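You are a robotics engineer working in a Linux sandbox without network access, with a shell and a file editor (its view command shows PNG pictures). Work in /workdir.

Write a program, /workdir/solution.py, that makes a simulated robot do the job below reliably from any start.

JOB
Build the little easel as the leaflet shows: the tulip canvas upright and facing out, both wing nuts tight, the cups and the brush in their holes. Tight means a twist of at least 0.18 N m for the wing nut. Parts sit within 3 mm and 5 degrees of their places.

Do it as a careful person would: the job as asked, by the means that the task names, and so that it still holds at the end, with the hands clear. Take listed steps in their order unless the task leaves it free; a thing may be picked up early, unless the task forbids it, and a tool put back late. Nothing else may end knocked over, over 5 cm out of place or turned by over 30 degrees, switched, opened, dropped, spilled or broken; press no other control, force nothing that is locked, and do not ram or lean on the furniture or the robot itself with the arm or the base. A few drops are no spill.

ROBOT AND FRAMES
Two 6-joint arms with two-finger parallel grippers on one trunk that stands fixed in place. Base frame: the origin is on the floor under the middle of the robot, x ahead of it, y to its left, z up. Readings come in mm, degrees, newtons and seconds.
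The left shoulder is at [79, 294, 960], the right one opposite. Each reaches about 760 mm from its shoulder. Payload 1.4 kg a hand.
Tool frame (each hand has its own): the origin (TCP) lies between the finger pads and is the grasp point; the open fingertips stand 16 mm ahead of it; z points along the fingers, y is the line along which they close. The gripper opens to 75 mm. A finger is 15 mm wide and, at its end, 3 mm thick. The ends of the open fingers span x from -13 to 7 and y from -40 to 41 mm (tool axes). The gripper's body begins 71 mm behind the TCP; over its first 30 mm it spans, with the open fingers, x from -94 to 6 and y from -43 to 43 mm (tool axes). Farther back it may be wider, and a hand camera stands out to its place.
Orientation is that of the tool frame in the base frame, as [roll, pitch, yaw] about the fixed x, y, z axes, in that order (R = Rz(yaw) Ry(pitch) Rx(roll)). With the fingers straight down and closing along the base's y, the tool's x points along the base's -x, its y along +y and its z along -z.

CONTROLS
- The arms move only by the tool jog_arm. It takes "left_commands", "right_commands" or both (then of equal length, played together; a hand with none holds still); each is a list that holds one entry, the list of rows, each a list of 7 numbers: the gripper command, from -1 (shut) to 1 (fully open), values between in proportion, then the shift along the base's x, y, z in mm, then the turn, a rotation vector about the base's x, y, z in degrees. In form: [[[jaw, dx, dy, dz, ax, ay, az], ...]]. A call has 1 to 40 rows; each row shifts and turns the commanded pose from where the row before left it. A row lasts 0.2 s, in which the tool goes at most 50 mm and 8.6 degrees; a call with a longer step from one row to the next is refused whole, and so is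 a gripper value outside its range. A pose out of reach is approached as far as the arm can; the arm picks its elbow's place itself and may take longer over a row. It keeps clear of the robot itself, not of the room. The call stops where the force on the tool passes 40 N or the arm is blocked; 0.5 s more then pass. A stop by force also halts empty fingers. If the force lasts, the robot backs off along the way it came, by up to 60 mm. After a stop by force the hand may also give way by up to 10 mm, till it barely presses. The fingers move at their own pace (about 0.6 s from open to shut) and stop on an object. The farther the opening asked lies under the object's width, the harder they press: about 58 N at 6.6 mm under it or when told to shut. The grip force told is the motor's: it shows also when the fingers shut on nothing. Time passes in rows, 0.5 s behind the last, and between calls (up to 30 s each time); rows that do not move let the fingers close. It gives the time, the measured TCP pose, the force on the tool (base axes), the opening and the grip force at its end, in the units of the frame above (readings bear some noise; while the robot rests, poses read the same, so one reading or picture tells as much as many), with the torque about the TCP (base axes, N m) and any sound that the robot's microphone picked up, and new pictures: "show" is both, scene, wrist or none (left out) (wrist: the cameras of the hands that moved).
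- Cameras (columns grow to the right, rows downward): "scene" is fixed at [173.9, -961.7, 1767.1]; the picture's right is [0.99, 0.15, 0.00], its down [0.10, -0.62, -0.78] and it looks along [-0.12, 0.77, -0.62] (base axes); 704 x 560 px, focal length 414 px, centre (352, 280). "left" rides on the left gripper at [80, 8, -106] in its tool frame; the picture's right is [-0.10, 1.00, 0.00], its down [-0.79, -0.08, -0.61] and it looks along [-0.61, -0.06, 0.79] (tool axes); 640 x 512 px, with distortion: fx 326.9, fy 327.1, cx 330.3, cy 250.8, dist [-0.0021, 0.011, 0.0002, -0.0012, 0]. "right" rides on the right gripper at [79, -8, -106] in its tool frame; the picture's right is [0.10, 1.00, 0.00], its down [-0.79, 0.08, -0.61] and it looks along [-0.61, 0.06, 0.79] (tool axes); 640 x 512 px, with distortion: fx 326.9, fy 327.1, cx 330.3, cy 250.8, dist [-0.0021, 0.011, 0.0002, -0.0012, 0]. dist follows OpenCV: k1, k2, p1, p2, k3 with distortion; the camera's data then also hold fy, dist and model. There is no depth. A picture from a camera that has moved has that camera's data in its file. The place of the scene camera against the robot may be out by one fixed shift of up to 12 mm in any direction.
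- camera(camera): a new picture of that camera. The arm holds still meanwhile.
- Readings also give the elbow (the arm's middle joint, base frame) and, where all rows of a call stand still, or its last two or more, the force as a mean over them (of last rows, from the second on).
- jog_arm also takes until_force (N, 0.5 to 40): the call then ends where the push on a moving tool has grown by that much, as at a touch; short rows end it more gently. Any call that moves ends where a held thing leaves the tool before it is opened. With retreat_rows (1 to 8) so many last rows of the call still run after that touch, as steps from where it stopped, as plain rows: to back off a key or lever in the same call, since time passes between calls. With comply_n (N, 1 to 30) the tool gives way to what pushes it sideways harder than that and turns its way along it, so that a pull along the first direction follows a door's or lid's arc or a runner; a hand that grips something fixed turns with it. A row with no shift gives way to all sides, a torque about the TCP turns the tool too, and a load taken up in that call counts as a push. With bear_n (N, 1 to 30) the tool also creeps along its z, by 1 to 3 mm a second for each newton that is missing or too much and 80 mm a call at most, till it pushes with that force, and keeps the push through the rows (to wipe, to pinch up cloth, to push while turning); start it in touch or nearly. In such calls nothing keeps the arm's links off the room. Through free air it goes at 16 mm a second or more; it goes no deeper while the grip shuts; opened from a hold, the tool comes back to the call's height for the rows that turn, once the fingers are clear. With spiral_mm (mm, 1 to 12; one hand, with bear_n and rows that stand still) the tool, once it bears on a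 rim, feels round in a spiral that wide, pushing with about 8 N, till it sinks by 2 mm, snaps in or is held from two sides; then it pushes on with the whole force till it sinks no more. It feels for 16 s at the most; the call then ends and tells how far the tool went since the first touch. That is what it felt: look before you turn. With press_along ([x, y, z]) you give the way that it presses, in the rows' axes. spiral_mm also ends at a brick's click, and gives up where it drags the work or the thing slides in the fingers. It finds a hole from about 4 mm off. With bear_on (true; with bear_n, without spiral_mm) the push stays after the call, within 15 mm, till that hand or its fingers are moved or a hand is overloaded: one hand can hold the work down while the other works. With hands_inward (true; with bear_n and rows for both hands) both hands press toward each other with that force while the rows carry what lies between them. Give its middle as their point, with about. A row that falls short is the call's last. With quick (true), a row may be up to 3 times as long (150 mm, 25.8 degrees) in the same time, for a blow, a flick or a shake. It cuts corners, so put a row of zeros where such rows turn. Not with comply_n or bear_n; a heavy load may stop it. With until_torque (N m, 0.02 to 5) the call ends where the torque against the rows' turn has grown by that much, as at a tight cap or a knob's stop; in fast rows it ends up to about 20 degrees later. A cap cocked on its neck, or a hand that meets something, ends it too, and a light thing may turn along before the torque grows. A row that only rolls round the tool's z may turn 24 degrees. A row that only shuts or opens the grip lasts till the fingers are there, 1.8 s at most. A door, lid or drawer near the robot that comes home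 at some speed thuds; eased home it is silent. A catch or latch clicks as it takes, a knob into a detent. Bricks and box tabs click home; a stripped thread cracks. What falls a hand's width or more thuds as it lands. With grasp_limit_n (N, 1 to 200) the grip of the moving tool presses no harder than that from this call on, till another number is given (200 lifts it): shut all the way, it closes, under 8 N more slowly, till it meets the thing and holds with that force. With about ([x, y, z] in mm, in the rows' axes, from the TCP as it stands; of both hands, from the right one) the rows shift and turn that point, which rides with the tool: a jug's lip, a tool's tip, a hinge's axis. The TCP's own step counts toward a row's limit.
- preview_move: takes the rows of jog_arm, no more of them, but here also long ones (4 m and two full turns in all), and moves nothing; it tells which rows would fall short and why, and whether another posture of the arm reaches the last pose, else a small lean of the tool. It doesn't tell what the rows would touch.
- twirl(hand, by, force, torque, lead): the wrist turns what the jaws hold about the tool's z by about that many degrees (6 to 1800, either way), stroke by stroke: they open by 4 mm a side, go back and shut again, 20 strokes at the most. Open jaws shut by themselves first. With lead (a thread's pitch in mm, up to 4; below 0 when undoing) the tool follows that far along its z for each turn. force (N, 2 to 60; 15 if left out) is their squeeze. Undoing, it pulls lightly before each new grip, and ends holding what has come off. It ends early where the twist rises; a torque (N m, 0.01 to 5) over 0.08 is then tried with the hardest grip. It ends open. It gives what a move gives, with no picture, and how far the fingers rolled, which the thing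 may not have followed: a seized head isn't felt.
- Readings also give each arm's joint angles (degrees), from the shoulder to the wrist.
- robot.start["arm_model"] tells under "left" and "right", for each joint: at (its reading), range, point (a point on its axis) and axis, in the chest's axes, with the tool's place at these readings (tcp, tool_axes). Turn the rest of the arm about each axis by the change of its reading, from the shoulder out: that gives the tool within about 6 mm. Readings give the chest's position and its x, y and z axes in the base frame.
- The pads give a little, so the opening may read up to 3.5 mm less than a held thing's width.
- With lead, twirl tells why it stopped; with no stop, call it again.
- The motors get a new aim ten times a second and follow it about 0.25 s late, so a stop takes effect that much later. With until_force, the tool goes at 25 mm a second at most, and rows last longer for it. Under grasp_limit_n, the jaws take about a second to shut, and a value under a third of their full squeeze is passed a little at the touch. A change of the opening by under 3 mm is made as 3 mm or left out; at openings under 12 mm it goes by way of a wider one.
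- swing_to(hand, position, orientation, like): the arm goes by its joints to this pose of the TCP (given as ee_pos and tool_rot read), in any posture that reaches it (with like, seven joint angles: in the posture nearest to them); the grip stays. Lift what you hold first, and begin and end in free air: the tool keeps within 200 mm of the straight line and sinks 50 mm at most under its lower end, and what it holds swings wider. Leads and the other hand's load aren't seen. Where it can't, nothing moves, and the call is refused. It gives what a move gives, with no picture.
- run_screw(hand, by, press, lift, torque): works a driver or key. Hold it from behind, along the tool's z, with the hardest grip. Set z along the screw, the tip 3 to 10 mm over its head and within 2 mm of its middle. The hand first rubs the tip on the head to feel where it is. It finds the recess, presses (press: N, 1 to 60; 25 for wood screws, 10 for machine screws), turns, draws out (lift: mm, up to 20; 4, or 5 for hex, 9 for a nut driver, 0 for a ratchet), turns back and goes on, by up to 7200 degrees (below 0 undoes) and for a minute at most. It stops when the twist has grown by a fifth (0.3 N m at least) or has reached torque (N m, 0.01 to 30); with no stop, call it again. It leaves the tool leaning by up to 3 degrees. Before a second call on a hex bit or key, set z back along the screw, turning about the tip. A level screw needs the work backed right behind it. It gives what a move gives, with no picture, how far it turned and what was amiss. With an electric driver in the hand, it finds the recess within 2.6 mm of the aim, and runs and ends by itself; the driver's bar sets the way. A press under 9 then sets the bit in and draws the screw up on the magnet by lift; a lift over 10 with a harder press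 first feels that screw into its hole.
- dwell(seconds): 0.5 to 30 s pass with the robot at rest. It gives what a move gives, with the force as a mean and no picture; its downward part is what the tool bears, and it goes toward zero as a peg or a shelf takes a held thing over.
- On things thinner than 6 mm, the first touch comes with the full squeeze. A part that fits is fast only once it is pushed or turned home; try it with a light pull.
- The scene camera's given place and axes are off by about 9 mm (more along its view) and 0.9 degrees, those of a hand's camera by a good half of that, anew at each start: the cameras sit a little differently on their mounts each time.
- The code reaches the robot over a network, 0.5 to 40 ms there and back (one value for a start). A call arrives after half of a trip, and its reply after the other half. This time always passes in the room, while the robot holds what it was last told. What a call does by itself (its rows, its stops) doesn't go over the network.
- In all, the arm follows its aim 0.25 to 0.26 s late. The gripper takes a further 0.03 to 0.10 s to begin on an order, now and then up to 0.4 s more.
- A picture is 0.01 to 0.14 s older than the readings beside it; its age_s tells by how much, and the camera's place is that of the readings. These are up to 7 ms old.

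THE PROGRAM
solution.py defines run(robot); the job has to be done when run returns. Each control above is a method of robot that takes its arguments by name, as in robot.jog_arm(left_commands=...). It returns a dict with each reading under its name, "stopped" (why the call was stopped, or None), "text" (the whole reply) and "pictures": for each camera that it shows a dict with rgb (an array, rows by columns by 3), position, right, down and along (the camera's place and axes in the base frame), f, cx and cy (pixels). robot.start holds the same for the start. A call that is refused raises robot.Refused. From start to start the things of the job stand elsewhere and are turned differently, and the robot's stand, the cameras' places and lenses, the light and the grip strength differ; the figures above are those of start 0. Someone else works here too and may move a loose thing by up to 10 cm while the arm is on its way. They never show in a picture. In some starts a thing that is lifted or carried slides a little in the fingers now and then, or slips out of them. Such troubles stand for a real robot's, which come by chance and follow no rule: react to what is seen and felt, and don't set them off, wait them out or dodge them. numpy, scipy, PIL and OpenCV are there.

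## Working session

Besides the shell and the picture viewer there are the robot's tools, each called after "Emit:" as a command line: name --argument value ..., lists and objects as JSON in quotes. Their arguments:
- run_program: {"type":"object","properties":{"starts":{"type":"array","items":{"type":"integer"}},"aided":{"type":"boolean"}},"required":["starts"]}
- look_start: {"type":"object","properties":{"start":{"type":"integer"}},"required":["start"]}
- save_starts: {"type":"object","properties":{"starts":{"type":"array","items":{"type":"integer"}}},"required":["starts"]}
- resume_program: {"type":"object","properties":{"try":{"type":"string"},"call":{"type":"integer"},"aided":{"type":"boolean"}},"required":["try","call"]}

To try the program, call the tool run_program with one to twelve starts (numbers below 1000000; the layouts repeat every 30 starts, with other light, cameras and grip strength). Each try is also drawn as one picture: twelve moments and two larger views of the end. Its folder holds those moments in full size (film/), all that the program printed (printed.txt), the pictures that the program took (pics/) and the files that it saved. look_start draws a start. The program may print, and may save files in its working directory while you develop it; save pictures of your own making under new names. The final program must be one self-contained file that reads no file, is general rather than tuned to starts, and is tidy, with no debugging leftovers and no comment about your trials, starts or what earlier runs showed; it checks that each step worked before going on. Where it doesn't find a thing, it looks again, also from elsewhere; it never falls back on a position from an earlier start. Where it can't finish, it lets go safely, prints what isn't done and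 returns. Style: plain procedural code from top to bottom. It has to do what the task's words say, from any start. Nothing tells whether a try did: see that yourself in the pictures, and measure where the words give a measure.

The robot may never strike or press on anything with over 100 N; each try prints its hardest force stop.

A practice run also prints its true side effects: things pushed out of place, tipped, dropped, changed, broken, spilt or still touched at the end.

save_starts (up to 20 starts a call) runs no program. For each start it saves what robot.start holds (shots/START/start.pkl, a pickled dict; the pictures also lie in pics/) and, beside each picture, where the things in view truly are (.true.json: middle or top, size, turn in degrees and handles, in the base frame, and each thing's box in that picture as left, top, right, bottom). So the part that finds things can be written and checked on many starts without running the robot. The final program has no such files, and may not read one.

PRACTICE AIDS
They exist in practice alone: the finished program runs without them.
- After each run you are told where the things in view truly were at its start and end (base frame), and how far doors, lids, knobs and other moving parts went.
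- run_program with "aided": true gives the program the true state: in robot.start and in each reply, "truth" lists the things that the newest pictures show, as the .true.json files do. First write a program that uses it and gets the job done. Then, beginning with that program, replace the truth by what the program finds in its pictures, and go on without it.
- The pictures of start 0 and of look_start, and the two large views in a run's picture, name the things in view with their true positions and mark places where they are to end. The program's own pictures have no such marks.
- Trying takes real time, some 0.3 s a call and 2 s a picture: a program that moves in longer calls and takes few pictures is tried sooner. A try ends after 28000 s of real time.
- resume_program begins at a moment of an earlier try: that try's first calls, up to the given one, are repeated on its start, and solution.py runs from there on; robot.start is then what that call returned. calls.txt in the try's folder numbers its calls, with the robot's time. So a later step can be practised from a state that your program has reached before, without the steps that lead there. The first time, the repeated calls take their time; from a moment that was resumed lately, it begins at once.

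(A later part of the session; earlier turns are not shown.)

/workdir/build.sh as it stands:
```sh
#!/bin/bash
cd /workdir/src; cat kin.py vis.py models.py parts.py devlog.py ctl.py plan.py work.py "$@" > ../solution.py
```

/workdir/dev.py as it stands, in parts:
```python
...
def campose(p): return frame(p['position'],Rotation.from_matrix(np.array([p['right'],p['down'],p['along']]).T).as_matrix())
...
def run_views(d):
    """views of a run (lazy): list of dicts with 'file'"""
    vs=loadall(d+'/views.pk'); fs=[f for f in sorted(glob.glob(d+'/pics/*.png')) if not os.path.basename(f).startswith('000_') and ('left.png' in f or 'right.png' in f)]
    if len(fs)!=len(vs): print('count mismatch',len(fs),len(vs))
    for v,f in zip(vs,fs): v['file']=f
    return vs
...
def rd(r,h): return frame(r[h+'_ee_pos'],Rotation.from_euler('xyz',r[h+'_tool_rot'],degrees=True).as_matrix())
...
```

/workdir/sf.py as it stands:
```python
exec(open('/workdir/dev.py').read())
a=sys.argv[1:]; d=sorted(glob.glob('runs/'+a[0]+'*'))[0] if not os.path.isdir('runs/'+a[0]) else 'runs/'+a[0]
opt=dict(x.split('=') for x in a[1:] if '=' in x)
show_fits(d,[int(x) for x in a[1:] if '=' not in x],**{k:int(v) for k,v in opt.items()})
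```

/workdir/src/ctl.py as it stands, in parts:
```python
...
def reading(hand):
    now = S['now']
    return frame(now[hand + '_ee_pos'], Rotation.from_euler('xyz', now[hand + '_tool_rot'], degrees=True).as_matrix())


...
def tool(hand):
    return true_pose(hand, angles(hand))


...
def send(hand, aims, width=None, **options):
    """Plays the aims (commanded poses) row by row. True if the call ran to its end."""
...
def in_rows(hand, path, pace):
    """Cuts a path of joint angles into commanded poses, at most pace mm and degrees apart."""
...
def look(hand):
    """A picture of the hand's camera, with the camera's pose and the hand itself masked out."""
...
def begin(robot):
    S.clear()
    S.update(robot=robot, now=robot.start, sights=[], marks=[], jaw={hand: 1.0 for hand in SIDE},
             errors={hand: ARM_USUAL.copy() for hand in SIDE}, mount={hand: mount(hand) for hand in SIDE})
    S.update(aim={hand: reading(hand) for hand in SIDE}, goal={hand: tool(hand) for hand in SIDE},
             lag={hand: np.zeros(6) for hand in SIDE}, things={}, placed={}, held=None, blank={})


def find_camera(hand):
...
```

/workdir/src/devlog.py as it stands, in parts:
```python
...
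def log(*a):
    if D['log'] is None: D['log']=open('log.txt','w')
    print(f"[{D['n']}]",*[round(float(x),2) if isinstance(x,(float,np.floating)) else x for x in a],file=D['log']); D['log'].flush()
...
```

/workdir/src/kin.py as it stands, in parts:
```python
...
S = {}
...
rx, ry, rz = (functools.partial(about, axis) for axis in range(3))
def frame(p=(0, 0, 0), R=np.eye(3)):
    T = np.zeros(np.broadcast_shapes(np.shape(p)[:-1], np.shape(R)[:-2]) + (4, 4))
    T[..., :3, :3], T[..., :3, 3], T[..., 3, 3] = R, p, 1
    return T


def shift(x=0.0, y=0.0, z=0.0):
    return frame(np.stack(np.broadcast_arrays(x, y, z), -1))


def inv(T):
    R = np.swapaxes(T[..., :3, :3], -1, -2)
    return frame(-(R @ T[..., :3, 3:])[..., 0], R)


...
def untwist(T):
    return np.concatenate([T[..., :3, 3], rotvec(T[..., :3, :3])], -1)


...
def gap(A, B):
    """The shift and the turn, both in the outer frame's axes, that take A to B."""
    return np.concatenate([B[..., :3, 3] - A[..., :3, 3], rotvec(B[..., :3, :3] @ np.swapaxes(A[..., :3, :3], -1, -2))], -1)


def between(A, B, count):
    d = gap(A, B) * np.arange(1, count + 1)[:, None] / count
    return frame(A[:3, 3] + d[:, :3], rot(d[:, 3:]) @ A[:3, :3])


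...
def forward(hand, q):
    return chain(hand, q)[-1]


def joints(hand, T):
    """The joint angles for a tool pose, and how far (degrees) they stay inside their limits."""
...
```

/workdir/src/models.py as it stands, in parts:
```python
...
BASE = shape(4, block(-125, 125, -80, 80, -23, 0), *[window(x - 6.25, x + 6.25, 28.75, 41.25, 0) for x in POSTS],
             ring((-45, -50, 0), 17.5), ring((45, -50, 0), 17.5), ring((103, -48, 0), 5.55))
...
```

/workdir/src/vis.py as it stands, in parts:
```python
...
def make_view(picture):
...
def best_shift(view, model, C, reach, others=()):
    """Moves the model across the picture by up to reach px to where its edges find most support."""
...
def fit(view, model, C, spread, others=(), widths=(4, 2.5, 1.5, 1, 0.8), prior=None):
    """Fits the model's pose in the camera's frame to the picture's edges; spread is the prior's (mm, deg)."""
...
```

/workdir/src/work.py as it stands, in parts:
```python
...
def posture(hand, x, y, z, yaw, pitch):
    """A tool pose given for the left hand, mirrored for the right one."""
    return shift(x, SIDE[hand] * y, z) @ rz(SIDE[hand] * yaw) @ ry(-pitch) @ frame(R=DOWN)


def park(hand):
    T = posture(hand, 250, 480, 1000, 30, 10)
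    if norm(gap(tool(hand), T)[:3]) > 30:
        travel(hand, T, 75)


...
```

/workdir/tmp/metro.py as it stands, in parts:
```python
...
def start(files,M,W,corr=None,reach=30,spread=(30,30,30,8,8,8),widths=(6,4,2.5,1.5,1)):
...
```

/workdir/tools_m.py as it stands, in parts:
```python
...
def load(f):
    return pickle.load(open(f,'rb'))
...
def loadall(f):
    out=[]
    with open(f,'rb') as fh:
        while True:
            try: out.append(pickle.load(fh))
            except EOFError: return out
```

```bash
cd /workdir; cat > jc.py <<'EOF'
exec(open('/workdir/dev.py').read())
d='runs/'+sys.argv[1]; a,b=int(sys.argv[2]),int(sys.argv[3]); prev={}; t=0
for c in loadall(d+'/calls.pk'):
    h=c['hand']; q=joints(h,rd(c['now'],h))[0]; cmd=joints(h,c['aims'][-1])[0]
    if a<=c['n']<=b and h in prev and (len(sys.argv)<5 or h[0]==sys.argv[4]):
        f=lambda v:' '.join('%6.2f'%x for x in v)
        print(c['n'],h[0],'%2d %4.1fs'%(c['rows'],c['now']['time']-t),'dcmd',f(cmd-prev[h][0]),'| dq',f(q-prev[h][1]),'| lag',f(cmd-q))
    prev[h]=(cmd,q); t=c['now']['time']
EOF
python3 jc.py 013_start75 55 85 l; echo; python3 jc.py 013_start63 55 85 l; python3 sf.py 013_start63 63 67 68 72 73 83
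```

```text
55 l 13  3.2s dcmd  10.57  33.50  13.91 -25.17 -18.22  71.64 | dq  10.56  32.67  14.10 -25.08 -17.99  71.46 | lag   0.01   0.68  -0.07  -0.26  -0.06   0.32
57 l  2  1.0s dcmd  -0.30   4.12   1.14  -4.67  -0.20   0.08 | dq  -0.28   3.96   1.53  -4.84  -0.24   0.37 | lag  -0.02   0.83  -0.46  -0.09  -0.02   0.04
58 l  2  0.9s dcmd  -0.02   2.84  -0.06  -2.84   0.04  -0.28 | dq   0.03   3.00  -0.18  -2.88  -0.04  -0.05 | lag  -0.06   0.67  -0.34  -0.05   0.06  -0.20
59 l  1  0.7s dcmd  -0.05   0.88   0.19  -1.06   0.08  -0.24 | dq   0.00   1.07   0.07  -1.07   0.01  -0.39 | lag  -0.11   0.49  -0.22  -0.05   0.14  -0.05
60 l  2  1.1s dcmd   0.00   0.00   0.00   0.00   0.00   0.00 | dq  -0.05  -0.09   0.15  -0.08  -0.01   0.05 | lag  -0.06   0.58  -0.37   0.03   0.14  -0.10
61 l  6  1.7s dcmd  -0.05  -7.54  -1.15   8.60   0.07   0.15 | dq  -0.16  -7.06  -1.10   8.58   0.03  -0.20 | lag   0.05   0.10  -0.42   0.05   0.19   0.24
63 l 40  8.7s dcmd  46.38  -0.24 -15.41 -23.51 -41.65 -119.71 | dq  46.47  -0.47 -16.36 -22.51 -40.76 -119.54 | lag  -0.04   0.33   0.52  -0.95  -0.69   0.08
64 l  1  0.7s dcmd   0.00   0.30   0.31  -0.61   0.00   0.00 | dq   0.09   0.35   0.41  -0.62   0.02   0.04 | lag  -0.13   0.28   0.43  -0.94  -0.72   0.04
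68 l  2  1.0s dcmd  -0.08   2.19   4.18  -8.70  -0.83   2.38 | dq  -0.11   2.24   4.37  -9.03  -0.97   2.22 | lag  -0.10   0.24   0.23  -0.60  -0.58   0.19
71 l  1  0.9s dcmd  -0.10   0.35  -0.07   0.03   0.14   0.02 | dq  -0.16   0.45  -0.04   0.20  -0.08  -0.01 | lag  -0.04   0.15   0.21  -0.78  -0.37   0.22
72 l  1  0.7s dcmd   0.06  -0.10  -0.02  -0.17   0.21   0.03 | dq   0.02  -0.08   0.15  -0.52   0.38   0.18 | lag   0.01   0.13   0.03  -0.43  -0.53   0.08
73 l  1  0.7s dcmd   0.05   0.17  -0.08   0.07  -0.17  -0.15 | dq   0.06   0.15   0.05   0.08  -0.37  -0.47 | lag  -0.00   0.15  -0.09  -0.45  -0.33   0.40
74 l  1  0.7s dcmd  -0.02   0.02  -0.13  -0.02   0.20   0.32 | dq  -0.02  -0.03   0.09  -0.24   0.12   0.41 | lag   0.00   0.20  -0.31  -0.23  -0.25   0.31
75 l  1  0.7s dcmd   0.00   0.05  -0.22   0.22   0.08  -0.09 | dq   0.09   0.01  -0.10   0.10   0.30   0.20 | lag  -0.08   0.24  -0.43  -0.11  -0.47   0.02
76 l  1  0.7s dcmd  -0.08   0.04  -0.12   0.12  -0.22  -0.29 | dq  -0.15   0.10  -0.70   0.91  -0.46  -0.77 | lag  -0.02   0.19   0.16  -0.90  -0.22   0.51
77 l  1  0.7s dcmd   0.06  -0.05   0.58  -0.79   0.24   0.48 | dq   0.13  -0.04   0.08  -0.05   0.24   0.04 | lag  -0.08   0.18   0.66  -1.65  -0.22   0.96
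78 l  1  0.8s dcmd  -0.07  -0.01   0.50  -0.75   0.00   0.45 | dq   0.05  -0.05   1.56  -2.82   0.10   1.65 | lag  -0.19   0.22  -0.40   0.42  -0.32  -0.25
79 l  6  1.7s dcmd  -0.11   0.98  -0.60   0.67  -0.10  -1.20 | dq  -0.15   0.55  -0.86   1.39  -0.12  -1.31 | lag  -0.16   0.65  -0.15  -0.31  -0.30  -0.14
80 l 39  8.3s dcmd  -0.00   0.22   0.15   0.35   0.49   0.05 | dq  -0.09   1.01  -0.05  -0.48  -0.28  -0.25 | lag  -0.07  -0.14   0.05   0.53   0.47   0.16
81 l  3  1.1s dcmd  -0.02   1.60   0.63  -2.91  -0.50  -0.08 | dq  -0.08   0.86   0.62  -1.75  -0.11   0.09 | lag  -0.01   0.59   0.07  -0.64   0.08  -0.01
82 l  5  1.5s dcmd  -0.00   0.50   0.36   1.18   1.40   0.14 | dq  -0.00   0.29   0.17  -0.22   0.24  -0.38 | lag  -0.01   0.80   0.26   0.77   1.24   0.51
83 l  7  1.9s dcmd  -0.00   0.96   0.61   1.50   2.10   0.22 | dq   0.07   0.02   0.11  -0.12   0.22   0.33 | lag  -0.08   1.73   0.76   2.39   3.12   0.40
84 l  7  1.9s dcmd  -0.11  -1.52  -1.16  -1.97  -3.44  -0.65 | dq   0.05  -0.12   0.05  -0.25  -0.25   0.02 | lag  -0.24   0.34  -0.45   0.67  -0.08  -0.27
85 l  3  1.3s dcmd   0.00   0.00   0.00   0.00   0.00   0.00 | dq  -0.00   0.07  -0.44   0.68  -0.02  -0.13 | lag  -0.24   0.27  -0.01  -0.01  -0.06  -0.14

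55 l 13  3.2s dcmd  31.94  24.67  29.52 -40.91 -21.68  95.02 | dq  31.29  24.56  28.64 -40.15 -21.69  94.50 | lag   0.38  -0.05   0.23  -0.06  -0.16   0.28
57 l  3  1.3s dcmd   0.09   5.09   1.42  -5.64   0.10  -1.03 | dq   0.21   4.73   1.60  -5.58  -0.09  -0.65 | lag   0.26   0.31   0.05  -0.11   0.03  -0.10
58 l  2  0.9s dcmd  -0.12   3.69   0.12  -3.69   0.19  -0.38 | dq  -0.03   4.04   0.06  -3.69  -0.04  -0.27 | lag   0.16  -0.04   0.12  -0.11   0.25  -0.20
59 l  1  0.7s dcmd  -0.09  -0.34   0.07   0.00   0.23  -0.10 | dq  -0.12   0.01  -0.30   0.33   0.39  -0.51 | lag   0.19  -0.39   0.48  -0.44   0.09   0.21
60 l  1  0.8s dcmd   0.03   0.93   0.42  -1.66  -0.16   0.41 | dq   0.11   0.41   1.04  -2.49   0.03   0.69 | lag   0.11   0.13  -0.14   0.39  -0.10  -0.07
61 l  2  1.1s dcmd   0.00   0.00   0.00   0.00   0.00   0.00 | dq   0.10   0.02  -0.05   0.20   0.04   0.02 | lag   0.01   0.11  -0.09   0.19  -0.14  -0.10
62 l  6  1.8s dcmd  -0.08  -8.62  -1.86  11.18  -0.19  -0.28 | dq  -0.18  -7.86  -1.87  11.01  -0.16  -0.30 | lag   0.11  -0.65  -0.08   0.36  -0.17  -0.08
64 l 40  8.7s dcmd  41.91  18.97 -45.26 -24.84 -29.82 -119.00 | dq  41.64  18.11 -45.42 -23.90 -29.43 -119.00 | lag   0.38   0.21   0.08  -0.59  -0.56  -0.07
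65 l  1  0.8s dcmd   0.00   0.26   0.24  -0.51   0.00  -0.00 | dq   0.19   0.29   0.05  -0.14   0.06  -0.06 | lag   0.19   0.18   0.28  -0.95  -0.61  -0.02
69 l  2  1.1s dcmd  -0.09   3.36   2.95  -7.92  -1.13   1.35 | dq   0.03   3.22   3.62  -8.69  -1.14   1.33 | lag   0.07   0.32  -0.39  -0.17  -0.60  -0.00
70 l  1  0.7s dcmd  -0.12   0.14  -0.66   0.78   0.01   0.02 | dq  -0.11   0.24  -0.26   0.31  -0.17  -0.13 | lag   0.06   0.22  -0.79   0.30  -0.42   0.14
71 l  1  0.8s dcmd  -0.01  -0.10  -0.41   0.47   0.18   0.14 | dq  -0.05   0.12  -0.84   0.49   0.05   0.34 | lag   0.10   0.01  -0.36   0.28  -0.30  -0.05
74 l  1  0.9s dcmd  -0.09   0.10   0.74  -0.70   0.32  -0.12 | dq  -0.06   0.05   0.52  -0.39   0.09   0.00 | lag   0.07   0.07  -0.14  -0.03  -0.07  -0.17
75 l  1  0.8s dcmd  -0.02   0.06   0.22  -0.30   0.23  -0.12 | dq   0.06   0.11  -0.05   0.26   0.23  -0.34 | lag  -0.01   0.01   0.13  -0.59  -0.06   0.04
76 l  1  0.7s dcmd  -0.08   0.12   0.34  -0.81   0.00   0.22 | dq  -0.08   0.04   0.50  -1.09  -0.03   0.16 | lag  -0.01   0.09  -0.02  -0.30  -0.03   0.10
77 l  1  0.8s dcmd   0.00   0.08  -0.16   0.28   0.03   0.06 | dq   0.03   0.09   0.20   0.04   0.00  -0.05 | lag  -0.04   0.08  -0.38  -0.06  -0.01   0.21
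78 l  1  0.7s dcmd  -0.03  -0.01  -0.35   0.24   0.03   0.11 | dq  -0.01   0.11  -0.31   0.25   0.13  -0.03 | lag  -0.05  -0.04  -0.42  -0.07  -0.11   0.34
79 l  1  0.7s dcmd  -0.01  -0.12  -0.05  -0.01  -0.10   0.14 | dq  -0.12   0.07  -0.26   0.28  -0.30   0.18 | lag   0.06  -0.23  -0.22  -0.36   0.09   0.30
80 l  1  0.8s dcmd   0.11  -0.19   0.21  -0.29   0.20  -0.05 | dq   0.06  -0.07   0.08  -0.23   0.13   0.09 | lag   0.10  -0.34  -0.09  -0.41   0.17   0.16
81 l  6  1.7s dcmd   0.05   0.78   0.45  -1.27   0.07  -0.14 | dq   0.16   0.18   0.35  -1.27   0.50   0.04 | lag  -0.01   0.26   0.01  -0.41  -0.27  -0.01
82 l 39  8.4s dcmd  -0.00   0.27   0.18   0.56   0.33   0.03 | dq  -0.21   0.35   0.07  -1.00  -0.98  -0.13 | lag   0.20   0.18   0.12   1.15   1.04   0.16
```

View /workdir/tmp/a.png

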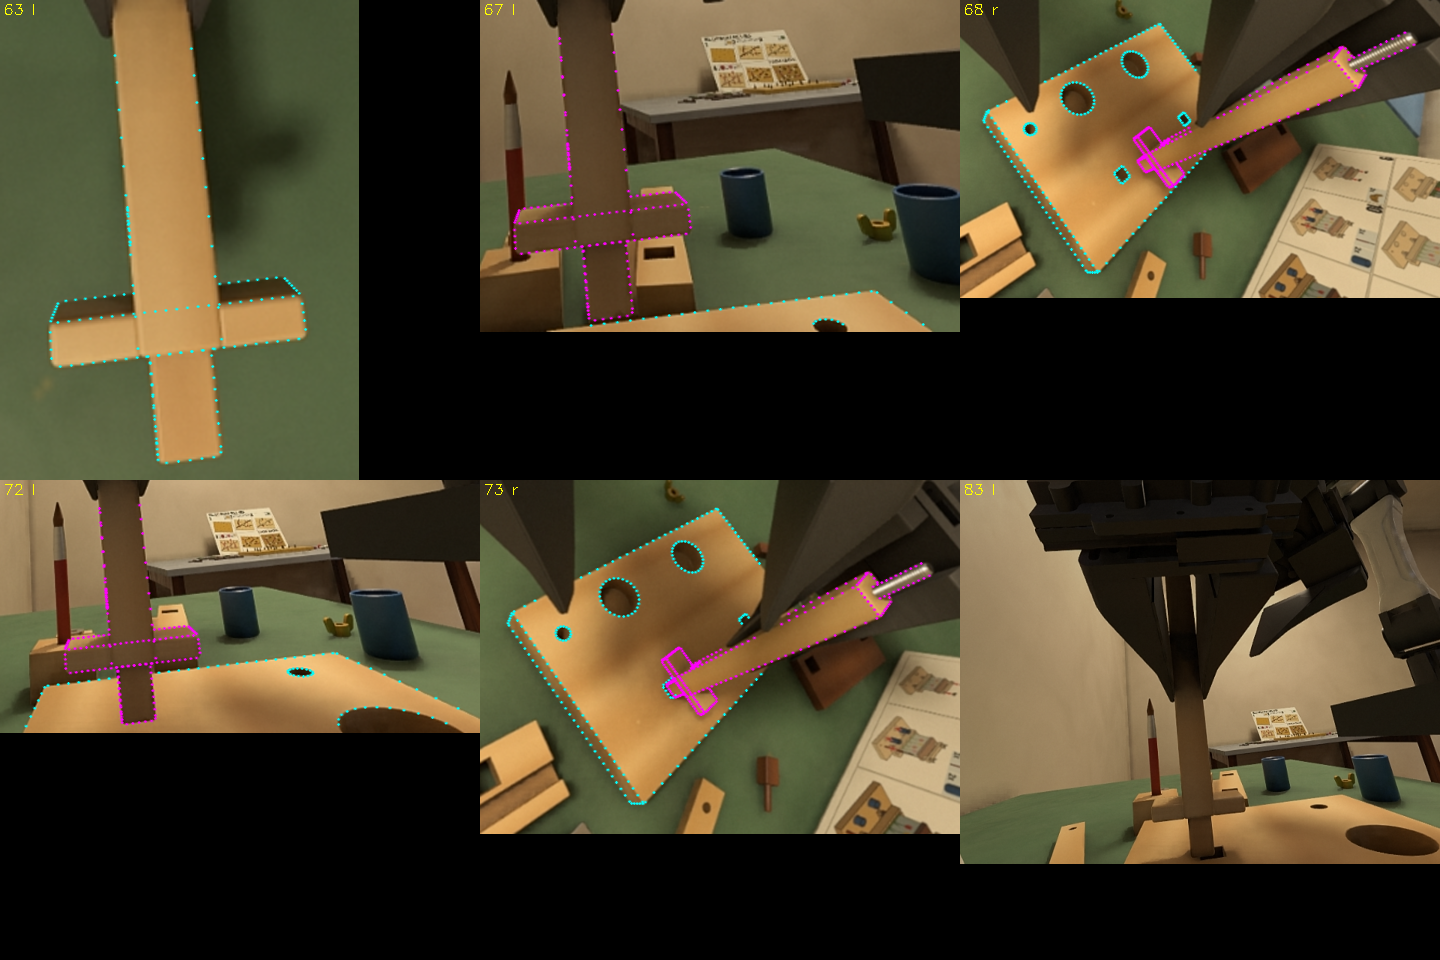

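```bash
cd /workdir; cat > tmp/n1.py <<'EOF'
exec(open('/workdir/dev.py').read())
d='runs/013_start75'
cs=loadall(d+'/calls.pk'); vs=run_views(d)
print(open(vs[20]['file'][:-3]+'json').read()[:900])
M0={}
for v in vs:
    h=v['hand']; j=json.load(open(v['file'][:-3]+'json')); c=[c for c in cs if c['n']<v['n']][-1]
    M=inv(rd(c['now'],h))@campose(j); M0.setdefault(h,M)
    if v['n']>40: print(v['n'],h,c['hand'],untwist(M@inv(M0[h])),j.get('age_s'))
for c in cs:
    if 68<=c['n']<=78:
        h=c['hand']; a=np.array(c['now'][h+'_joint angles']); print(c['n'],joints(h,rd(c['now'],h))[0],a,c['now'][h+'_ee_pos'],c['now'][h+'_tool_rot'],c['now'][h+'_force'])
print([ (c['n'],c['now']['right_ee_pos'],c['now']['right_tool_rot']) for c in cs if 68<=c['n']<=78])
EOF
python3 tmp/n1.py
```

```text
{"position": [436.3, 364.2, 821.9], "right": [0.8981, -0.0679, 0.4346], "down": [-0.4272, 0.1011, 0.8985], "along": [-0.1049, -0.9926, 0.0618], "f": 326.9, "cx": 330.3, "cy": 250.8, "fy": 327.1, "dist": [-0.0021, 0.011, 0.0002, -0.0012, 0], "model": "radial", "age_s": 0.048}
42 left left [ 0.57  0.74  0.72  0.05 -0.01 -0.04] 0.027
44 left left [ 0.32 -0.25  0.86  0.04  0.02 -0.01] 0.046
46 left left [ 1.08  0.89 -0.05  0.   -0.02 -0.08] 0.048
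49 right right [ 1.12  0.46 -1.48 -0.04 -0.05  0.07] 0.027
51 right right [-0.05  0.15 -0.09  0.06 -0.06  0.04] 0.026
53 right right [ 1.9   2.83 -1.35  0.03 -0.13  0.07] 0.031
56 left left [ 0.86 -0.83 -0.2  -0.08  0.   -0.04] 0.019
62 left left [ 1.01 -0.76 -0.4   0.    0.   -0.03] 0.045
66 left right [ 1.1   0.82 -0.5   0.01 -0.   -0.08] 0.017
67 right right [ 0.51 -0.11 -1.17  0.02 -0.05 -0.  ] 0.02
69 left left [ 0.87  0.95 -0.04  0.07  0.02 -0.02] 0.021
70 right left [ 0.48 -0.14 -1.09  0.01 -0.05 -0.01] 0.023
87 right left [ 0.6  -0.2  -1.1  -0.02 -0.07  0.05] 0.046
91 left left [ 0.96 -0.31 -0.23 -0.02  0.01 -0.05] 0.044
68 [ 12.78  34.54 103.54  10.86  26.09 -63.29] [ 12.8  34.5   0.  103.5  11.   26.1 -63.4] [474.7, 70.5, 868.8] [163.0, 66.8, 73.0] [0.0, 0.9, 0.8]
71 [ 12.62  34.98 103.5   11.06  26.01 -63.3 ] [ 12.6  35.    0.  103.5  11.1  26.1 -63.3] [474.2, 71.8, 865.5] [164.5, 66.9, 74.5] [3.5, -0.4, -1.2]
72 [ 12.63  34.9  103.65  10.54  26.39 -63.13] [ 12.6  35.    0.  103.6  10.6  26.4 -63.2] [475.4, 72.1, 865.3] [163.8, 66.6, 74.1] [4.7, -1.1, -2.5]
73 [ 12.7   35.05 103.69  10.62  26.02 -63.6 ] [ 12.7  35.    0.  103.7  10.7  26.1 -63.6] [474.2, 71.2, 864.6] [163.4, 66.8, 73.3] [-1.8, 0.0, -0.8]
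74 [ 12.68  35.02 103.79  10.39  26.15 -63.18] [ 12.7  35.    0.  103.7  10.5  26.1 -63.2] [474.4, 71.5, 864.4] [163.9, 66.8, 74.0] [-1.0, -0.2, -1.1]
75 [ 12.76  35.03 103.68  10.49  26.44 -62.99] [ 12.7  35.1   0.  103.6  10.7  26.4 -63.1] [474.6, 71.3, 864.1] [164.4, 66.6, 74.6] [-1.1, 0.1, 0.2]
76 [ 12.62  35.13 102.98  11.4   25.98 -63.76] [ 12.6  35.1   0.  103.   11.4  26.  -63.8] [476.0, 71.4, 866.6] [163.4, 66.8, 73.3] [-2.8, -1.4, 0.2]
77 [ 12.75  35.08 103.07  11.36  26.23 -63.72] [ 12.8  35.1   0.  103.1  11.3  26.2 -63.7] [475.6, 70.9, 866.1] [163.5, 66.6, 73.4] [1.3, -0.6, -0.3]
78 [ 12.79  35.03 104.63   8.54  26.33 -62.07] [ 12.8  35.1   0.  104.5   8.7  26.2 -62.2] [474.1, 70.8, 862.2] [163.9, 66.9, 74.4] [1.4, 1.2, 0.3]
[(68, [462.2, -20.1, 941.9], [151.4, -14.5, 166.2]), (71, [462.2, -20.1, 941.9], [151.4, -14.5, 166.3]), (72, [462.2, -20.1, 941.9], [151.4, -14.5, 166.3]), (73, [462.2, -20.1, 941.9], [151.4, -14.5, 166.3]), (74, [462.2, -20.1, 941.9], [151.4, -14.5, 166.3]), (75, [462.2, -20.0, 941.9], [151.4, -14.5, 166.3]), (76, [462.2, -20.0, 941.9], [151.4, -14.5, 166.3]), (77, [462.2, -20.0, 941.9], [151.4, -14.5, 166.3]), (78, [462.2, -20.0, 941.9], [151.4, -14.5, 166.3])]
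```

```bash
cd /workdir; cat > tmp/n2.py <<'EOF'
exec(open('/workdir/dev.py').read())
for d in ('runs/013_start75','runs/013_start63'):
    cs=loadall(d+'/calls.pk'); last=None
    for c in cs:
        h=c['hand']; e=gap(c['aims'][-1],rd(c['now'],h)); 
        if last and last['hand']!=h: print('   later, other arm moved by',gap(rd(last['now'],last['hand']),rd(c['now'],last['hand'])))
        last=c
        if 55<=c['n']<=79: print(c['n'],h[0],c['rows'],'cmd step',gap(c['aims'][0],c['aims'][-1])[:3],'err',e,c['now'][h+'_force'])
EOF
python3 tmp/n2.py
```

```text
   later, other arm moved by [0.   0.   0.   0.05 0.09 0.1 ]
   later, other arm moved by [ 0.1 -0.1  0.   0.   0.   0. ]
   later, other arm moved by [ 0.   0.  -0.2  0.   0.   0. ]
   later, other arm moved by [ 0.   0.   0.  -0.  -0.  -0.1]
   later, other arm moved by [ 0.1  0.1 -0.1 -0.  -0.   0.1]
55 l 13 cmd step [  91.19 -117.3  -194.95] err [ 0.01  0.38  3.12  0.27 -0.38 -0.3 ] [-0.1, 0.1, 0.6]
57 l 2 cmd step [ -2.53  -0.51 -25.88] err [-0.76 -0.52  3.    0.18 -0.24 -0.05] [-0.8, -1.2, 0.9]
58 l 2 cmd step [  0.7    0.85 -16.09] err [ 0.13 -0.56  2.68  0.09 -0.19  0.13] [-0.7, -0.4, 0.9]
59 l 1 cmd step [-0.86  0.07 -5.65] err [ 0.4  -0.83  2.14  0.01 -0.23 -0.04] [-0.6, 0.0, 1.7]
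60 l 2 cmd step [0. 0. 0.] err [-0.   -0.83  2.24  0.01 -0.23  0.06] [0.4, -0.2, 0.3]
61 l 6 cmd step [ 0.48  0.77 46.  ] err [-1.89 -1.4  -0.16 -0.29  0.02 -0.14] [0.9, -0.2, -4.0]
63 l 40 cmd step [ 129.43 -305.2    93.51] err [ 1.09  0.81  2.62  0.62 -0.11  0.26] [1.2, 0.3, 0.9]
64 l 1 cmd step [-0.09  0.02 -3.13] err [0.28 0.29 1.75 0.66 0.05 0.2 ] [-0.1, 1.0, 0.6]
   later, other arm moved by [-0.7  -0.2  -0.7   0.02  0.08 -0.08]
65 r 18 cmd step [201.69 455.67 -59.35] err [ 1.99 -0.02  1.05 -0.36 -0.5  -0.08] [-2.7, -1.0, -0.5]
   later, other arm moved by [0.  0.  0.1 0.  0.  0. ]
68 l 2 cmd step [ -2.3   -0.82 -25.01] err [ 0.57  0.2   1.07  0.52 -0.17  0.13] [0.0, 0.9, 0.8]
71 l 1 cmd step [ 0.33  0.99 -2.63] err [-0.25  0.51  0.4   0.41  0.14  0.07] [3.5, -0.4, -1.2]
72 l 1 cmd step [ 0.83 -0.31  0.67] err [ 0.12  1.12 -0.46  0.51  0.09  0.26] [4.7, -1.1, -2.5]
73 l 1 cmd step [-0.38 -0.6  -0.65] err [-0.7   0.82 -0.52  0.37 -0.05  0.02] [-1.8, 0.0, -0.8]
74 l 1 cmd step [0.82 0.29 0.05] err [-1.32  0.83 -0.77  0.29 -0.01  0.01] [-1.0, -0.2, -1.1]
75 l 1 cmd step [ 0.62 -0.01  0.25] err [-1.74  0.64 -1.32  0.45  0.17  0.15] [-1.1, 0.1, 0.2]
76 l 1 cmd step [0.42 0.2  0.55] err [-0.76  0.54  0.62  0.32  0.03 -0.09] [-2.8, -1.4, 0.2]
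77 l 1 cmd step [-0.99  0.09 -1.93] err [-0.17 -0.06  2.05  0.39 -0.13 -0.33] [1.3, -0.6, -0.3]
78 l 1 cmd step [-0.61  0.6  -1.42] err [-1.06 -0.76 -0.42  0.21 -0.06  0.07] [1.4, 1.2, 0.3]
79 l 6 cmd step [ 0.86  0.71 -5.11] err [-0.82 -0.56  3.18  0.21 -0.12  0.05] [0.3, -0.7, 1.0]
   later, other arm moved by [-0.6   0.2   0.2   0.13 -0.05  0.22]
   later, other arm moved by [ 0.   0.1 -0.1  0.   0.   0. ]
   later, other arm moved by [ 0.4   0.    0.7  -0.33 -0.38  0.08]
   later, other arm moved by [ 0.1 -0.1  0.   0.   0.   0. ]
   later, other arm moved by [ 0.1   0.5  -0.2   0.09 -0.05  0.02]
   later, other arm moved by [-0.4   0.    0.4  -0.13  0.04  0.08]
   later, other arm moved by [-0.2   0.    0.5  -0.09  0.05 -0.12]
55 l 13 cmd step [  94.96 -238.63 -195.26] err [ 1.33  2.52  0.12  0.2  -0.21  0.12] [1.2, 1.4, -0.8]
57 l 3 cmd step [ -5.2   -1.07 -27.2 ] err [ 1.23  1.38  1.52  0.02 -0.21  0.35] [-0.7, -0.7, 1.7]
58 l 2 cmd step [  0.07   1.09 -17.56] err [ 0.76  0.29  0.59 -0.26  0.06  0.36] [-1.6, -0.8, 1.4]
59 l 1 cmd step [0.57 1.11 0.93] err [ 0.7   0.88 -0.44 -0.14  0.24  0.01] [-1.3, -0.6, 1.0]
60 l 1 cmd step [ 0.07 -0.58 -4.96] err [ 0.92  0.96  0.01  0.17 -0.33  0.18] [-2.0, -1.4, 2.1]
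61 l 2 cmd step [0. 0. 0.] err [ 0.42  0.46  0.01  0.17 -0.14  0.1 ] [-0.2, -0.3, 0.3]
62 l 6 cmd step [-0.25 -0.09 44.82] err [-0.93  0.75 -3.41  0.09  0.42  0.18] [1.8, 0.0, -1.9]
64 l 40 cmd step [ 131.12 -329.23  100.49] err [2.95 3.88 0.4  0.47 0.14 0.83] [5.6, -2.5, -0.5]
65 l 1 cmd step [ 0.01 -0.   -2.83] err [1.74 2.58 0.54 0.6  0.23 0.66] [0.1, 0.6, 0.5]
   later, other arm moved by [-0.2   0.   -0.2   0.01  0.04  0.01]
66 r 24 cmd step [162.98 330.22 -64.69] err [ 0.37 -0.4   1.01  0.18  0.28 -0.17] [0.3, -1.1, 0.7]
   later, other arm moved by [ 0.  -0.1 -0.1  0.  -0.  -0.1]
69 l 2 cmd step [ -0.72  -1.81 -30.36] err [ 0.36  1.98 -0.5   0.45  0.01  0.53] [1.1, -0.3, 0.3]
70 l 1 cmd step [1.65 0.4  0.97] err [-0.79  2.18 -2.57  0.36 -0.04  0.33] [-2.6, 0.3, -0.8]
71 l 1 cmd step [ 1.13 -0.19  2.08] err [ 0.48  1.48 -1.86  0.2   0.01  0.35] [0.5, -0.8, 2.0]
74 l 1 cmd step [-0.17  1.87 -4.28] err [-0.05  0.91 -0.38  0.09  0.23  0.19] [3.3, -1.5, -1.4]
75 l 1 cmd step [ 0.51  0.58 -1.47] err [-0.66  0.42 -0.51  0.26  0.33  0.02] [0.9, 0.3, 0.7]
76 l 1 cmd step [ 0.62  0.48 -1.36] err [-0.58  0.34 -0.05  0.14  0.11 -0.02] [0.9, 0.3, 0.1]
77 l 1 cmd step [-0.07  0.08 -0.47] err [-1.71  0.66 -1.67  0.18  0.12 -0.11] [-1.8, 0.5, 0.8]
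78 l 1 cmd step [ 1.12 -0.32  1.63] err [-1.82  0.88 -3.21  0.32  0.11 -0.1 ] [-2.2, 0.9, 0.6]
79 l 1 cmd step [ 0.12 -0.22  1.53] err [-1.64  1.5  -4.04  0.34  0.44 -0.13] [-1.6, -0.3, -0.3]
```

```bash
cd /workdir; cat > src/t6.py <<'EOF'
def err(h,T): return gap(T,reading(h))
def run(robot):
    begin(robot); h='left'; park('right'); rng=np.random.default_rng(0)
    for name,T in (('side',frame([475,70,900],Rotation.from_euler('xyz',[163,66.8,73],degrees=True).as_matrix())),('p30',posture(h,400,55,930,-20,30))):
        q=joints(h,T)[0]; send(h,in_rows(h,[q],(30,6))); log(name,q)
        for i in range(4):
            log('wait',err(h,T),S['now'][h+'_force']); S['now']=robot.dwell(seconds=0.5)
        for i in range(4):
            send(h,T[None]); log('zero row',err(h,T),S['now'][h+'_force'])
        for i in range(6):
            A=frame(rng.normal(0,.05,3))@T; send(h,A[None]); e=err(h,A); S['now']=robot.dwell(seconds=1.0); log('tiny',e,err(h,A)[:3])
        for rows in (1,4,12):
          for i in range(5):
            A=frame(rng.normal(0,2,3)+[0,0,12])@T; send(h,A[None]); send(h,(shift(z=6)@T)[None]); send(h,between(shift(z=6)@T,T,rows)); e=err(h,T); S['now']=robot.dwell(seconds=1.0); log('down',rows,e,err(h,T)[:3])
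        for amp,per in ((.8,2),(.8,4)):
          for i in range(5):
            A=frame(rng.normal(0,4,3))@T; send(h,A[None]); n=8*per
            qs=q+amp*(np.linspace(1,0,n)*np.cos(np.arange(n)*2*np.pi/per))[:,None]*np.array([.5,1,-1,1,1,1])
            send(h,forward(h,qs)); e=err(h,T); S['now']=robot.dwell(seconds=1.0); log('dither',per,e,err(h,T)[:3])
EOF
./build.sh t6.py
```

```text
(no output)
```

Emit:
run_program --starts '[75]'

```text
start 75: the program ran to its end; ended at 338 s after 223 calls; force stops 0; side effects: none; picture: runs/014_start75/film.png
truly, at the start (base frame, mm): easel base middle [440.0, 120.0, 753.0], turned -90.0 degrees; canvas ledge middle [438.0, -138.0, 753.0], turned -96.0 degrees; tulip canvas middle [525.0, 360.0, 790.0], turned -90.0 degrees; canvas clamp middle [437.0, 377.0, 746.0], turned 87.0 degrees; easel crossbar middle [278.0, -228.0, 746.0], turned -152.0 degrees; red paintbrush middle [515.0, -80.0, 809.0], turned -90.0 degrees; easel upright middle [354.0, 381.0, 748.0], turned 94.0 degrees; ledge peg middle [288.0, 31.0, 747.0], turned 47.0 degrees; washer middle [515.0, -135.0, 757.0], turned -90.0 degrees; dipper cup middle [271.0, -116.0, 761.0], turned -108.0 degrees; easel upright middle [252.0, 355.0, 748.0], turned 73.0 degrees; ledge peg middle [569.0, 63.0, 747.0], turned 107.0 degrees; washer middle [515.0, -180.0, 757.0], turned -90.0 degrees; dipper cup middle [601.0, -222.0, 761.0], turned 170.0 degrees; wing nut middle [267.0, 120.0, 748.0], turned 157.0 degrees; wing nut middle [368.0, -312.0, 748.0], turned 39.0 degrees
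truly, at the end (base frame, mm): easel base middle [440.0, 120.0, 753.0], turned -90.0 degrees; canvas ledge middle [438.0, -138.0, 753.0], turned -96.0 degrees; tulip canvas middle [525.0, 360.0, 790.0], turned -90.0 degrees; canvas clamp middle [437.0, 377.0, 746.0], turned 87.0 degrees; easel crossbar middle [278.0, -228.0, 746.0], turned -152.0 degrees; red paintbrush middle [515.0, -80.0, 809.0], turned -90.0 degrees; easel upright middle [354.0, 381.0, 748.0], turned 94.0 degrees; ledge peg middle [288.0, 31.0, 747.0], turned 47.0 degrees; washer middle [515.0, -135.0, 757.0], turned -90.0 degrees; dipper cup middle [271.0, -116.0, 761.0], turned -108.0 degrees; easel upright middle [252.0, 355.0, 748.0], turned 73.0 degrees; ledge peg middle [569.0, 63.0, 747.0], turned 107.0 degrees; washer middle [515.0, -180.0, 757.0], turned -90.0 degrees; dipper cup middle [601.0, -222.0, 761.0], turned 170.0 degrees; wing nut middle [267.0, 120.0, 748.0], turned 157.0 degrees; wing nut middle [368.0, -312.0, 748.0], turned 39.0 degrees
```

```bash
cd /workdir; cut -d' ' -f2- runs/014_start75/log.txt
```

```text
side [ 12.84  31.07 101.02  16.75  26.12 -63.18]
wait [-1.2   0.5   0.8   0.18 -0.1  -0.21] [-4.1, -0.5, 0.6]
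wait [-1.1   0.1   1.1   0.16 -0.17 -0.22] [0.6, -0.1, 1.0]
wait [-1.1   0.1   1.1   0.16 -0.17 -0.22] [-0.2, -0.8, 1.3]
wait [-1.1   0.2   1.1   0.16 -0.17 -0.22] [-1.0, -0.3, 0.8]
zero row [-1.1   0.2   1.    0.17 -0.13 -0.32] [-0.4, -0.2, -0.6]
zero row [-1.1   0.2   1.    0.17 -0.13 -0.32] [0.4, 0.3, 1.8]
zero row [-1.1   0.2   1.    0.17 -0.13 -0.32] [-0.4, 0.0, 0.5]
zero row [-1.1   0.2   1.    0.17 -0.13 -0.22] [-0.1, -0.2, -0.1]
tiny [-1.11  0.21  0.97  0.17 -0.13 -0.22] [-1.11  0.21  0.97]
tiny [-1.11  0.23  0.98  0.17 -0.13 -0.22] [-1.11  0.23  0.88]
tiny [-0.97  0.65  0.94  0.16 -0.17 -0.22] [-0.97  0.65  0.94]
tiny [-0.24  0.13  0.5   0.16 -0.17 -0.22] [-0.24  0.13  0.6 ]
tiny [-0.18  0.21  0.66  0.16 -0.17 -0.22] [-0.08  0.21  0.66]
tiny [-0.16  0.23  0.62  0.16 -0.17 -0.22] [-0.16  0.23  0.72]
down 1 [ 1.   -0.3   2.1   0.11 -0.32 -0.16] [ 1.3 -0.5  2.2]
down 1 [ 1.1  -1.3   3.4  -0.02 -0.41 -0.18] [ 1.1 -1.3  3.5]
down 1 [ 1.3  -1.3   3.8  -0.02 -0.41 -0.28] [ 1.3 -1.3  3.8]
down 1 [-0.9  -2.1   2.7  -0.06 -0.19 -0.14] [-0.9 -2.1  2.7]
down 1 [ 0.5  -0.7   3.7   0.07 -0.1  -0.02] [ 0.8 -0.9  3.3]
down 4 [ 1.3  -1.3   3.8   0.01 -0.29 -0.06] [ 1.2 -1.2  3.8]
down 4 [-0.1  -1.1   3.6   0.01 -0.29 -0.06] [-0.2 -1.1  3.6]
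down 4 [ 0.2  -0.8   3.3   0.01 -0.29 -0.06] [ 0.1 -0.8  3.2]
down 4 [-0.6  -0.6   2.8   0.02 -0.26 -0.15] [-0.6 -0.6  3. ]
down 4 [-0.1   0.4   1.8   0.05 -0.18 -0.03] [-0.1  0.5  2.1]
down 12 [ 0.5   0.1   1.5  -0.06 -0.19 -0.04] [0.5 0.1 1.5]
down 12 [ 0.9   0.3   3.   -0.11 -0.34  0.03] [0.9 0.3 3. ]
down 12 [ 0.3   0.8   3.2  -0.02 -0.41 -0.08] [0.2 0.6 3.1]
down 12 [ 0.3   0.2   4.4  -0.06 -0.19  0.06] [0.2 0.2 4.3]
down 12 [ 0.3   0.    1.8   0.04 -0.22 -0.04] [ 0.  -0.5  1.6]
dither 2 [-0.3  -0.9   0.9   0.24 -0.24 -0.13] [-0.2 -0.7  0.8]
dither 2 [-0.6   0.3   0.1   0.03  0.11  0.12] [-0.6  0.3  0.1]
dither 2 [-0.4   0.   -0.2   0.24  0.09 -0.07] [-0.4  0.  -0.4]
dither 2 [-0.4   0.3  -0.6   0.25 -0.2  -0.02] [-0.4  0.3 -0.6]
dither 2 [-0.3   0.2  -2.1   0.06 -0.14 -0.02] [-0.4  0.2 -2.1]
dither 4 [ 0.1  -0.1  -1.1  -0.01 -0.04 -0.01] [ 0.1 -0.1 -1.1]
dither 4 [-0.3   0.1  -0.7   0.16 -0.17 -0.02] [-0.2  0.1 -0.7]
dither 4 [-0.1   0.3  -1.7  -0.06  0.14  0.12] [-0.1  0.3 -1.6]
dither 4 [-0.3  -0.4  -0.8  -0.01 -0.04 -0.11] [-0.3 -0.4 -0.8]
dither 4 [ 0.    0.6  -0.6   0.12 -0.29 -0.05] [-0.1  0.6 -0.6]
p30 [37.64 16.18 99.63 35.36 98.72 15.4 ]
wait [ 1.1   1.2  -2.1   0.06  0.41 -0.35] [0.4, -0.4, -2.5]
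wait [ 1.2   1.3  -2.5   0.09  0.5  -0.35] [0.0, 0.0, -0.4]
wait [ 1.2   1.3  -2.4   0.09  0.5  -0.35] [0.2, -0.7, -1.0]
wait [ 1.2   1.3  -2.4   0.09  0.5  -0.35] [0.6, -0.6, -1.1]
zero row [ 1.2   1.2  -2.4   0.09  0.5  -0.35] [0.2, -0.8, -0.2]
zero row [ 1.2   1.2  -2.3   0.09  0.5  -0.35] [2.0, -0.6, -0.3]
zero row [ 1.2   1.2  -2.3   0.09  0.5  -0.35] [0.0, -0.9, -1.5]
zero row [ 1.2   1.2  -2.3   0.09  0.5  -0.35] [0.2, -0.8, -1.5]
tiny [ 0.34  0.69 -1.55 -0.03  0.44 -0.4 ] [ 0.34  0.79 -1.65]
tiny [ 0.29  0.83 -1.53 -0.03  0.44 -0.4 ] [ 0.19  0.83 -1.53]
tiny [-0.03  0.17 -1.75 -0.03  0.44 -0.4 ] [-0.03  0.27 -1.65]
tiny [-0.09  0.25 -1.54 -0.03  0.44 -0.4 ] [-0.09  0.25 -1.54]
tiny [ 0.06  0.34 -1.43 -0.03  0.44 -0.4 ] [-0.04  0.34 -1.53]
tiny [ 0.11  0.28 -1.67 -0.03  0.44 -0.4 ] [ 0.01  0.28 -1.67]
down 1 [-0.4   0.4   1.8  -0.24  0.09 -0.35] [-0.2  0.5  1.6]
down 1 [ 0.7   0.    3.7  -0.07 -0.19 -0.3 ] [0.6 0.  3.8]
down 1 [ 1.1   1.4   2.7  -0.03 -0.09 -0.1 ] [0.3 0.2 2.5]
down 1 [ 0.9  -0.2   2.5  -0.07 -0.19 -0.3 ] [0.5 0.  1.9]
down 1 [ 1.6  -0.3   3.   -0.07 -0.19 -0.2 ] [ 1.6 -0.3  3. ]
down 4 [ 0.4  -0.5   3.3   0.01 -0.22 -0.35] [ 0.3 -0.5  3.3]
down 4 [ 0.4  -1.1   2.9   0.05 -0.12 -0.25] [ 0.4 -1.1  2.9]
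down 4 [ 0.9   0.2   2.4   0.05 -0.12 -0.25] [0.8 0.2 2.4]
down 4 [ 0.6  -0.1   2.6   0.08 -0.03 -0.35] [0.7 0.2 2.7]
down 4 [ 1.   -0.4   2.4   0.05 -0.12 -0.25] [ 0.9 -0.4  2.4]
down 12 [ 0.6   0.3   2.8   0.08 -0.03 -0.35] [0.4 0.1 2.8]
down 12 [ 0.1   0.6   1.1   0.08 -0.03 -0.25] [0.1 0.7 1. ]
down 12 [ 0.3   0.3   1.8   0.08 -0.03 -0.25] [0.3 0.3 1.7]
down 12 [ 0.4   0.2   2.3   0.05 -0.12 -0.25] [0.4 0.2 2.2]
down 12 [ 0.    0.6   0.4   0.2   0.03 -0.2 ] [0.  0.6 0.4]
dither 2 [-0.4   0.8  -0.4   0.23  0.13 -0.1 ] [-0.4  0.8 -0.3]
dither 2 [ 0.7  0.6  0.1 -0.  -0.  -0.1] [0.8 0.6 0.1]
dither 2 [ 0.1   0.3  -0.4   0.23  0.13 -0.1 ] [ 0.1  0.2 -0.4]
dither 2 [ 0.5   0.   -0.7   0.07  0.19 -0.2 ] [ 0.5  0.  -0.8]
dither 2 [ 0.6   0.1   0.1   0.08 -0.03 -0.05] [0.6 0.  0.1]
dither 4 [ 0.3  -0.1  -0.6   0.2   0.03 -0.2 ] [ 0.3 -0.1 -0.7]
dither 4 [-0.3   0.1  -0.8   0.08 -0.03 -0.15] [-0.2  0.1 -0.8]
dither 4 [-0.5   0.2   0.5   0.07  0.19 -0.2 ] [-0.4  0.2  0.5]
dither 4 [-0.2   0.6  -0.6   0.08 -0.03 -0.05] [-0.2  0.6 -0.6]
dither 4 [-0.4   0.4   0.9   0.23  0.13 -0.1 ] [-0.4  0.4  0.9]
```

```bash
cd /workdir; cat > src/t6.py <<'EOF'
def run(robot):
    begin(robot); h='left'; park('right'); rng=np.random.default_rng(0); find_camera(h)
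    b=[t for t in robot.start['truth'] if t['name']=='easel base'][0]; W=shift(*b['centre'])@shift(z=13)@rz(b['yaw'])
    T=posture(h,430,130,830,0,10); q=joints(h,T)[0]; send(h,in_rows(h,[q],(30,6)))
    v=look(h); r=fit(v,BASE,best_shift(v,BASE,inv(v['pose'])@W,45),[30,30,30,8,8,8],widths=(8,6,4,2.5,1.5,1,.8)); S['r']=r; log(r['support'],r['count'])
    W=v['pose']@r['C']; M=inv(tool(h))@v['pose']; T0=tool(h); R0=reading(h); first=[]
    def rep(tag):
        rp=robot.camera(camera=h); p=rp['pictures'][h]; v=make_view(p); v['blocked']=S['blank'][h]['blocked']
        r=S['r']=fit(v,BASE,S['r']['C'],[5,5,5,2,2,2],widths=(6,4,2.5,1.5,1,.8))
        if not first: first.append(np.array(p['position']))
        a=S['now'][h+'_joint angles']; 
        log(tag,'seen',gap(T0,W@inv(r['C'])@inv(M))[:3],'read',gap(T0,tool(h))[:3],'cam',np.array(p['position'])-first[0],'joints',gap(R0,forward(h,np.delete(a,2)))[:3],'cmd',gap(T,S['aim'][h])[:3])
    rep('0'); rep('0')
    for i in range(8):
        send(h,(frame(rng.normal(0,.05,3))@T)[None]); rep('tiny')
    for i in range(5):
        A=frame(rng.normal(0,2,3)+[0,0,12])@T; send(h,A[None]); send(h,(shift(z=6)@T)[None]); send(h,between(shift(z=6)@T,T,6)); rep('down')
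    for amp in (.8,.5):
      for i in range(6):
        A=frame(rng.normal(0,4,3))@T; send(h,A[None]); per=2; n=16
        send(h,forward(h,q+amp*(np.linspace(1,0,n)*np.cos(np.arange(n)*2*np.pi/per))[:,None]*np.array([.5,1,-1,1,1,1]))); rep('dith')
EOF
./build.sh t6.py
```

```text
(no output)
```

Emit:
run_program --starts '[75]' --aided true

```text
start 75: the program ran to its end; ended at 84 s after 83 calls; force stops 0; side effects: none; picture: runs/015_start75/film.png
truly, at the start (base frame, mm): easel base middle [440.0, 120.0, 753.0], turned -90.0 degrees; canvas ledge middle [438.0, -138.0, 753.0], turned -96.0 degrees; tulip canvas middle [525.0, 360.0, 790.0], turned -90.0 degrees; canvas clamp middle [437.0, 377.0, 746.0], turned 87.0 degrees; easel crossbar middle [278.0, -228.0, 746.0], turned -152.0 degrees; red paintbrush middle [515.0, -80.0, 809.0], turned -90.0 degrees; easel upright middle [354.0, 381.0, 748.0], turned 94.0 degrees; ledge peg middle [288.0, 31.0, 747.0], turned 47.0 degrees; washer middle [515.0, -135.0, 757.0], turned -90.0 degrees; dipper cup middle [271.0, -116.0, 761.0], turned -108.0 degrees; easel upright middle [252.0, 355.0, 748.0], turned 73.0 degrees; ledge peg middle [569.0, 63.0, 747.0], turned 107.0 degrees; washer middle [515.0, -180.0, 757.0], turned -90.0 degrees; dipper cup middle [601.0, -222.0, 761.0], turned 170.0 degrees; wing nut middle [267.0, 120.0, 748.0], turned 157.0 degrees; wing nut middle [368.0, -312.0, 748.0], turned 39.0 degrees
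truly, at the end (base frame, mm): easel base middle [440.0, 120.0, 753.0], turned -90.0 degrees; canvas ledge middle [438.0, -138.0, 753.0], turned -96.0 degrees; tulip canvas middle [525.0, 360.0, 790.0], turned -90.0 degrees; canvas clamp middle [437.0, 377.0, 746.0], turned 87.0 degrees; easel crossbar middle [278.0, -228.0, 746.0], turned -152.0 degrees; red paintbrush middle [515.0, -80.0, 809.0], turned -90.0 degrees; easel upright middle [354.0, 381.0, 748.0], turned 94.0 degrees; dipper cup middle [271.0, -116.0, 761.0], turned -108.0 degrees; easel upright middle [252.0, 355.0, 748.0], turned 73.0 degrees; ledge peg middle [569.0, 63.0, 747.0], turned 107.0 degrees; washer middle [515.0, -180.0, 757.0], turned -90.0 degrees; dipper cup middle [601.0, -222.0, 761.0], turned 170.0 degrees; wing nut middle [368.0, -312.0, 748.0], turned 39.0 degrees; leaflet middle [749.0, 174.0, 873.0], turned -93.0 degrees
```

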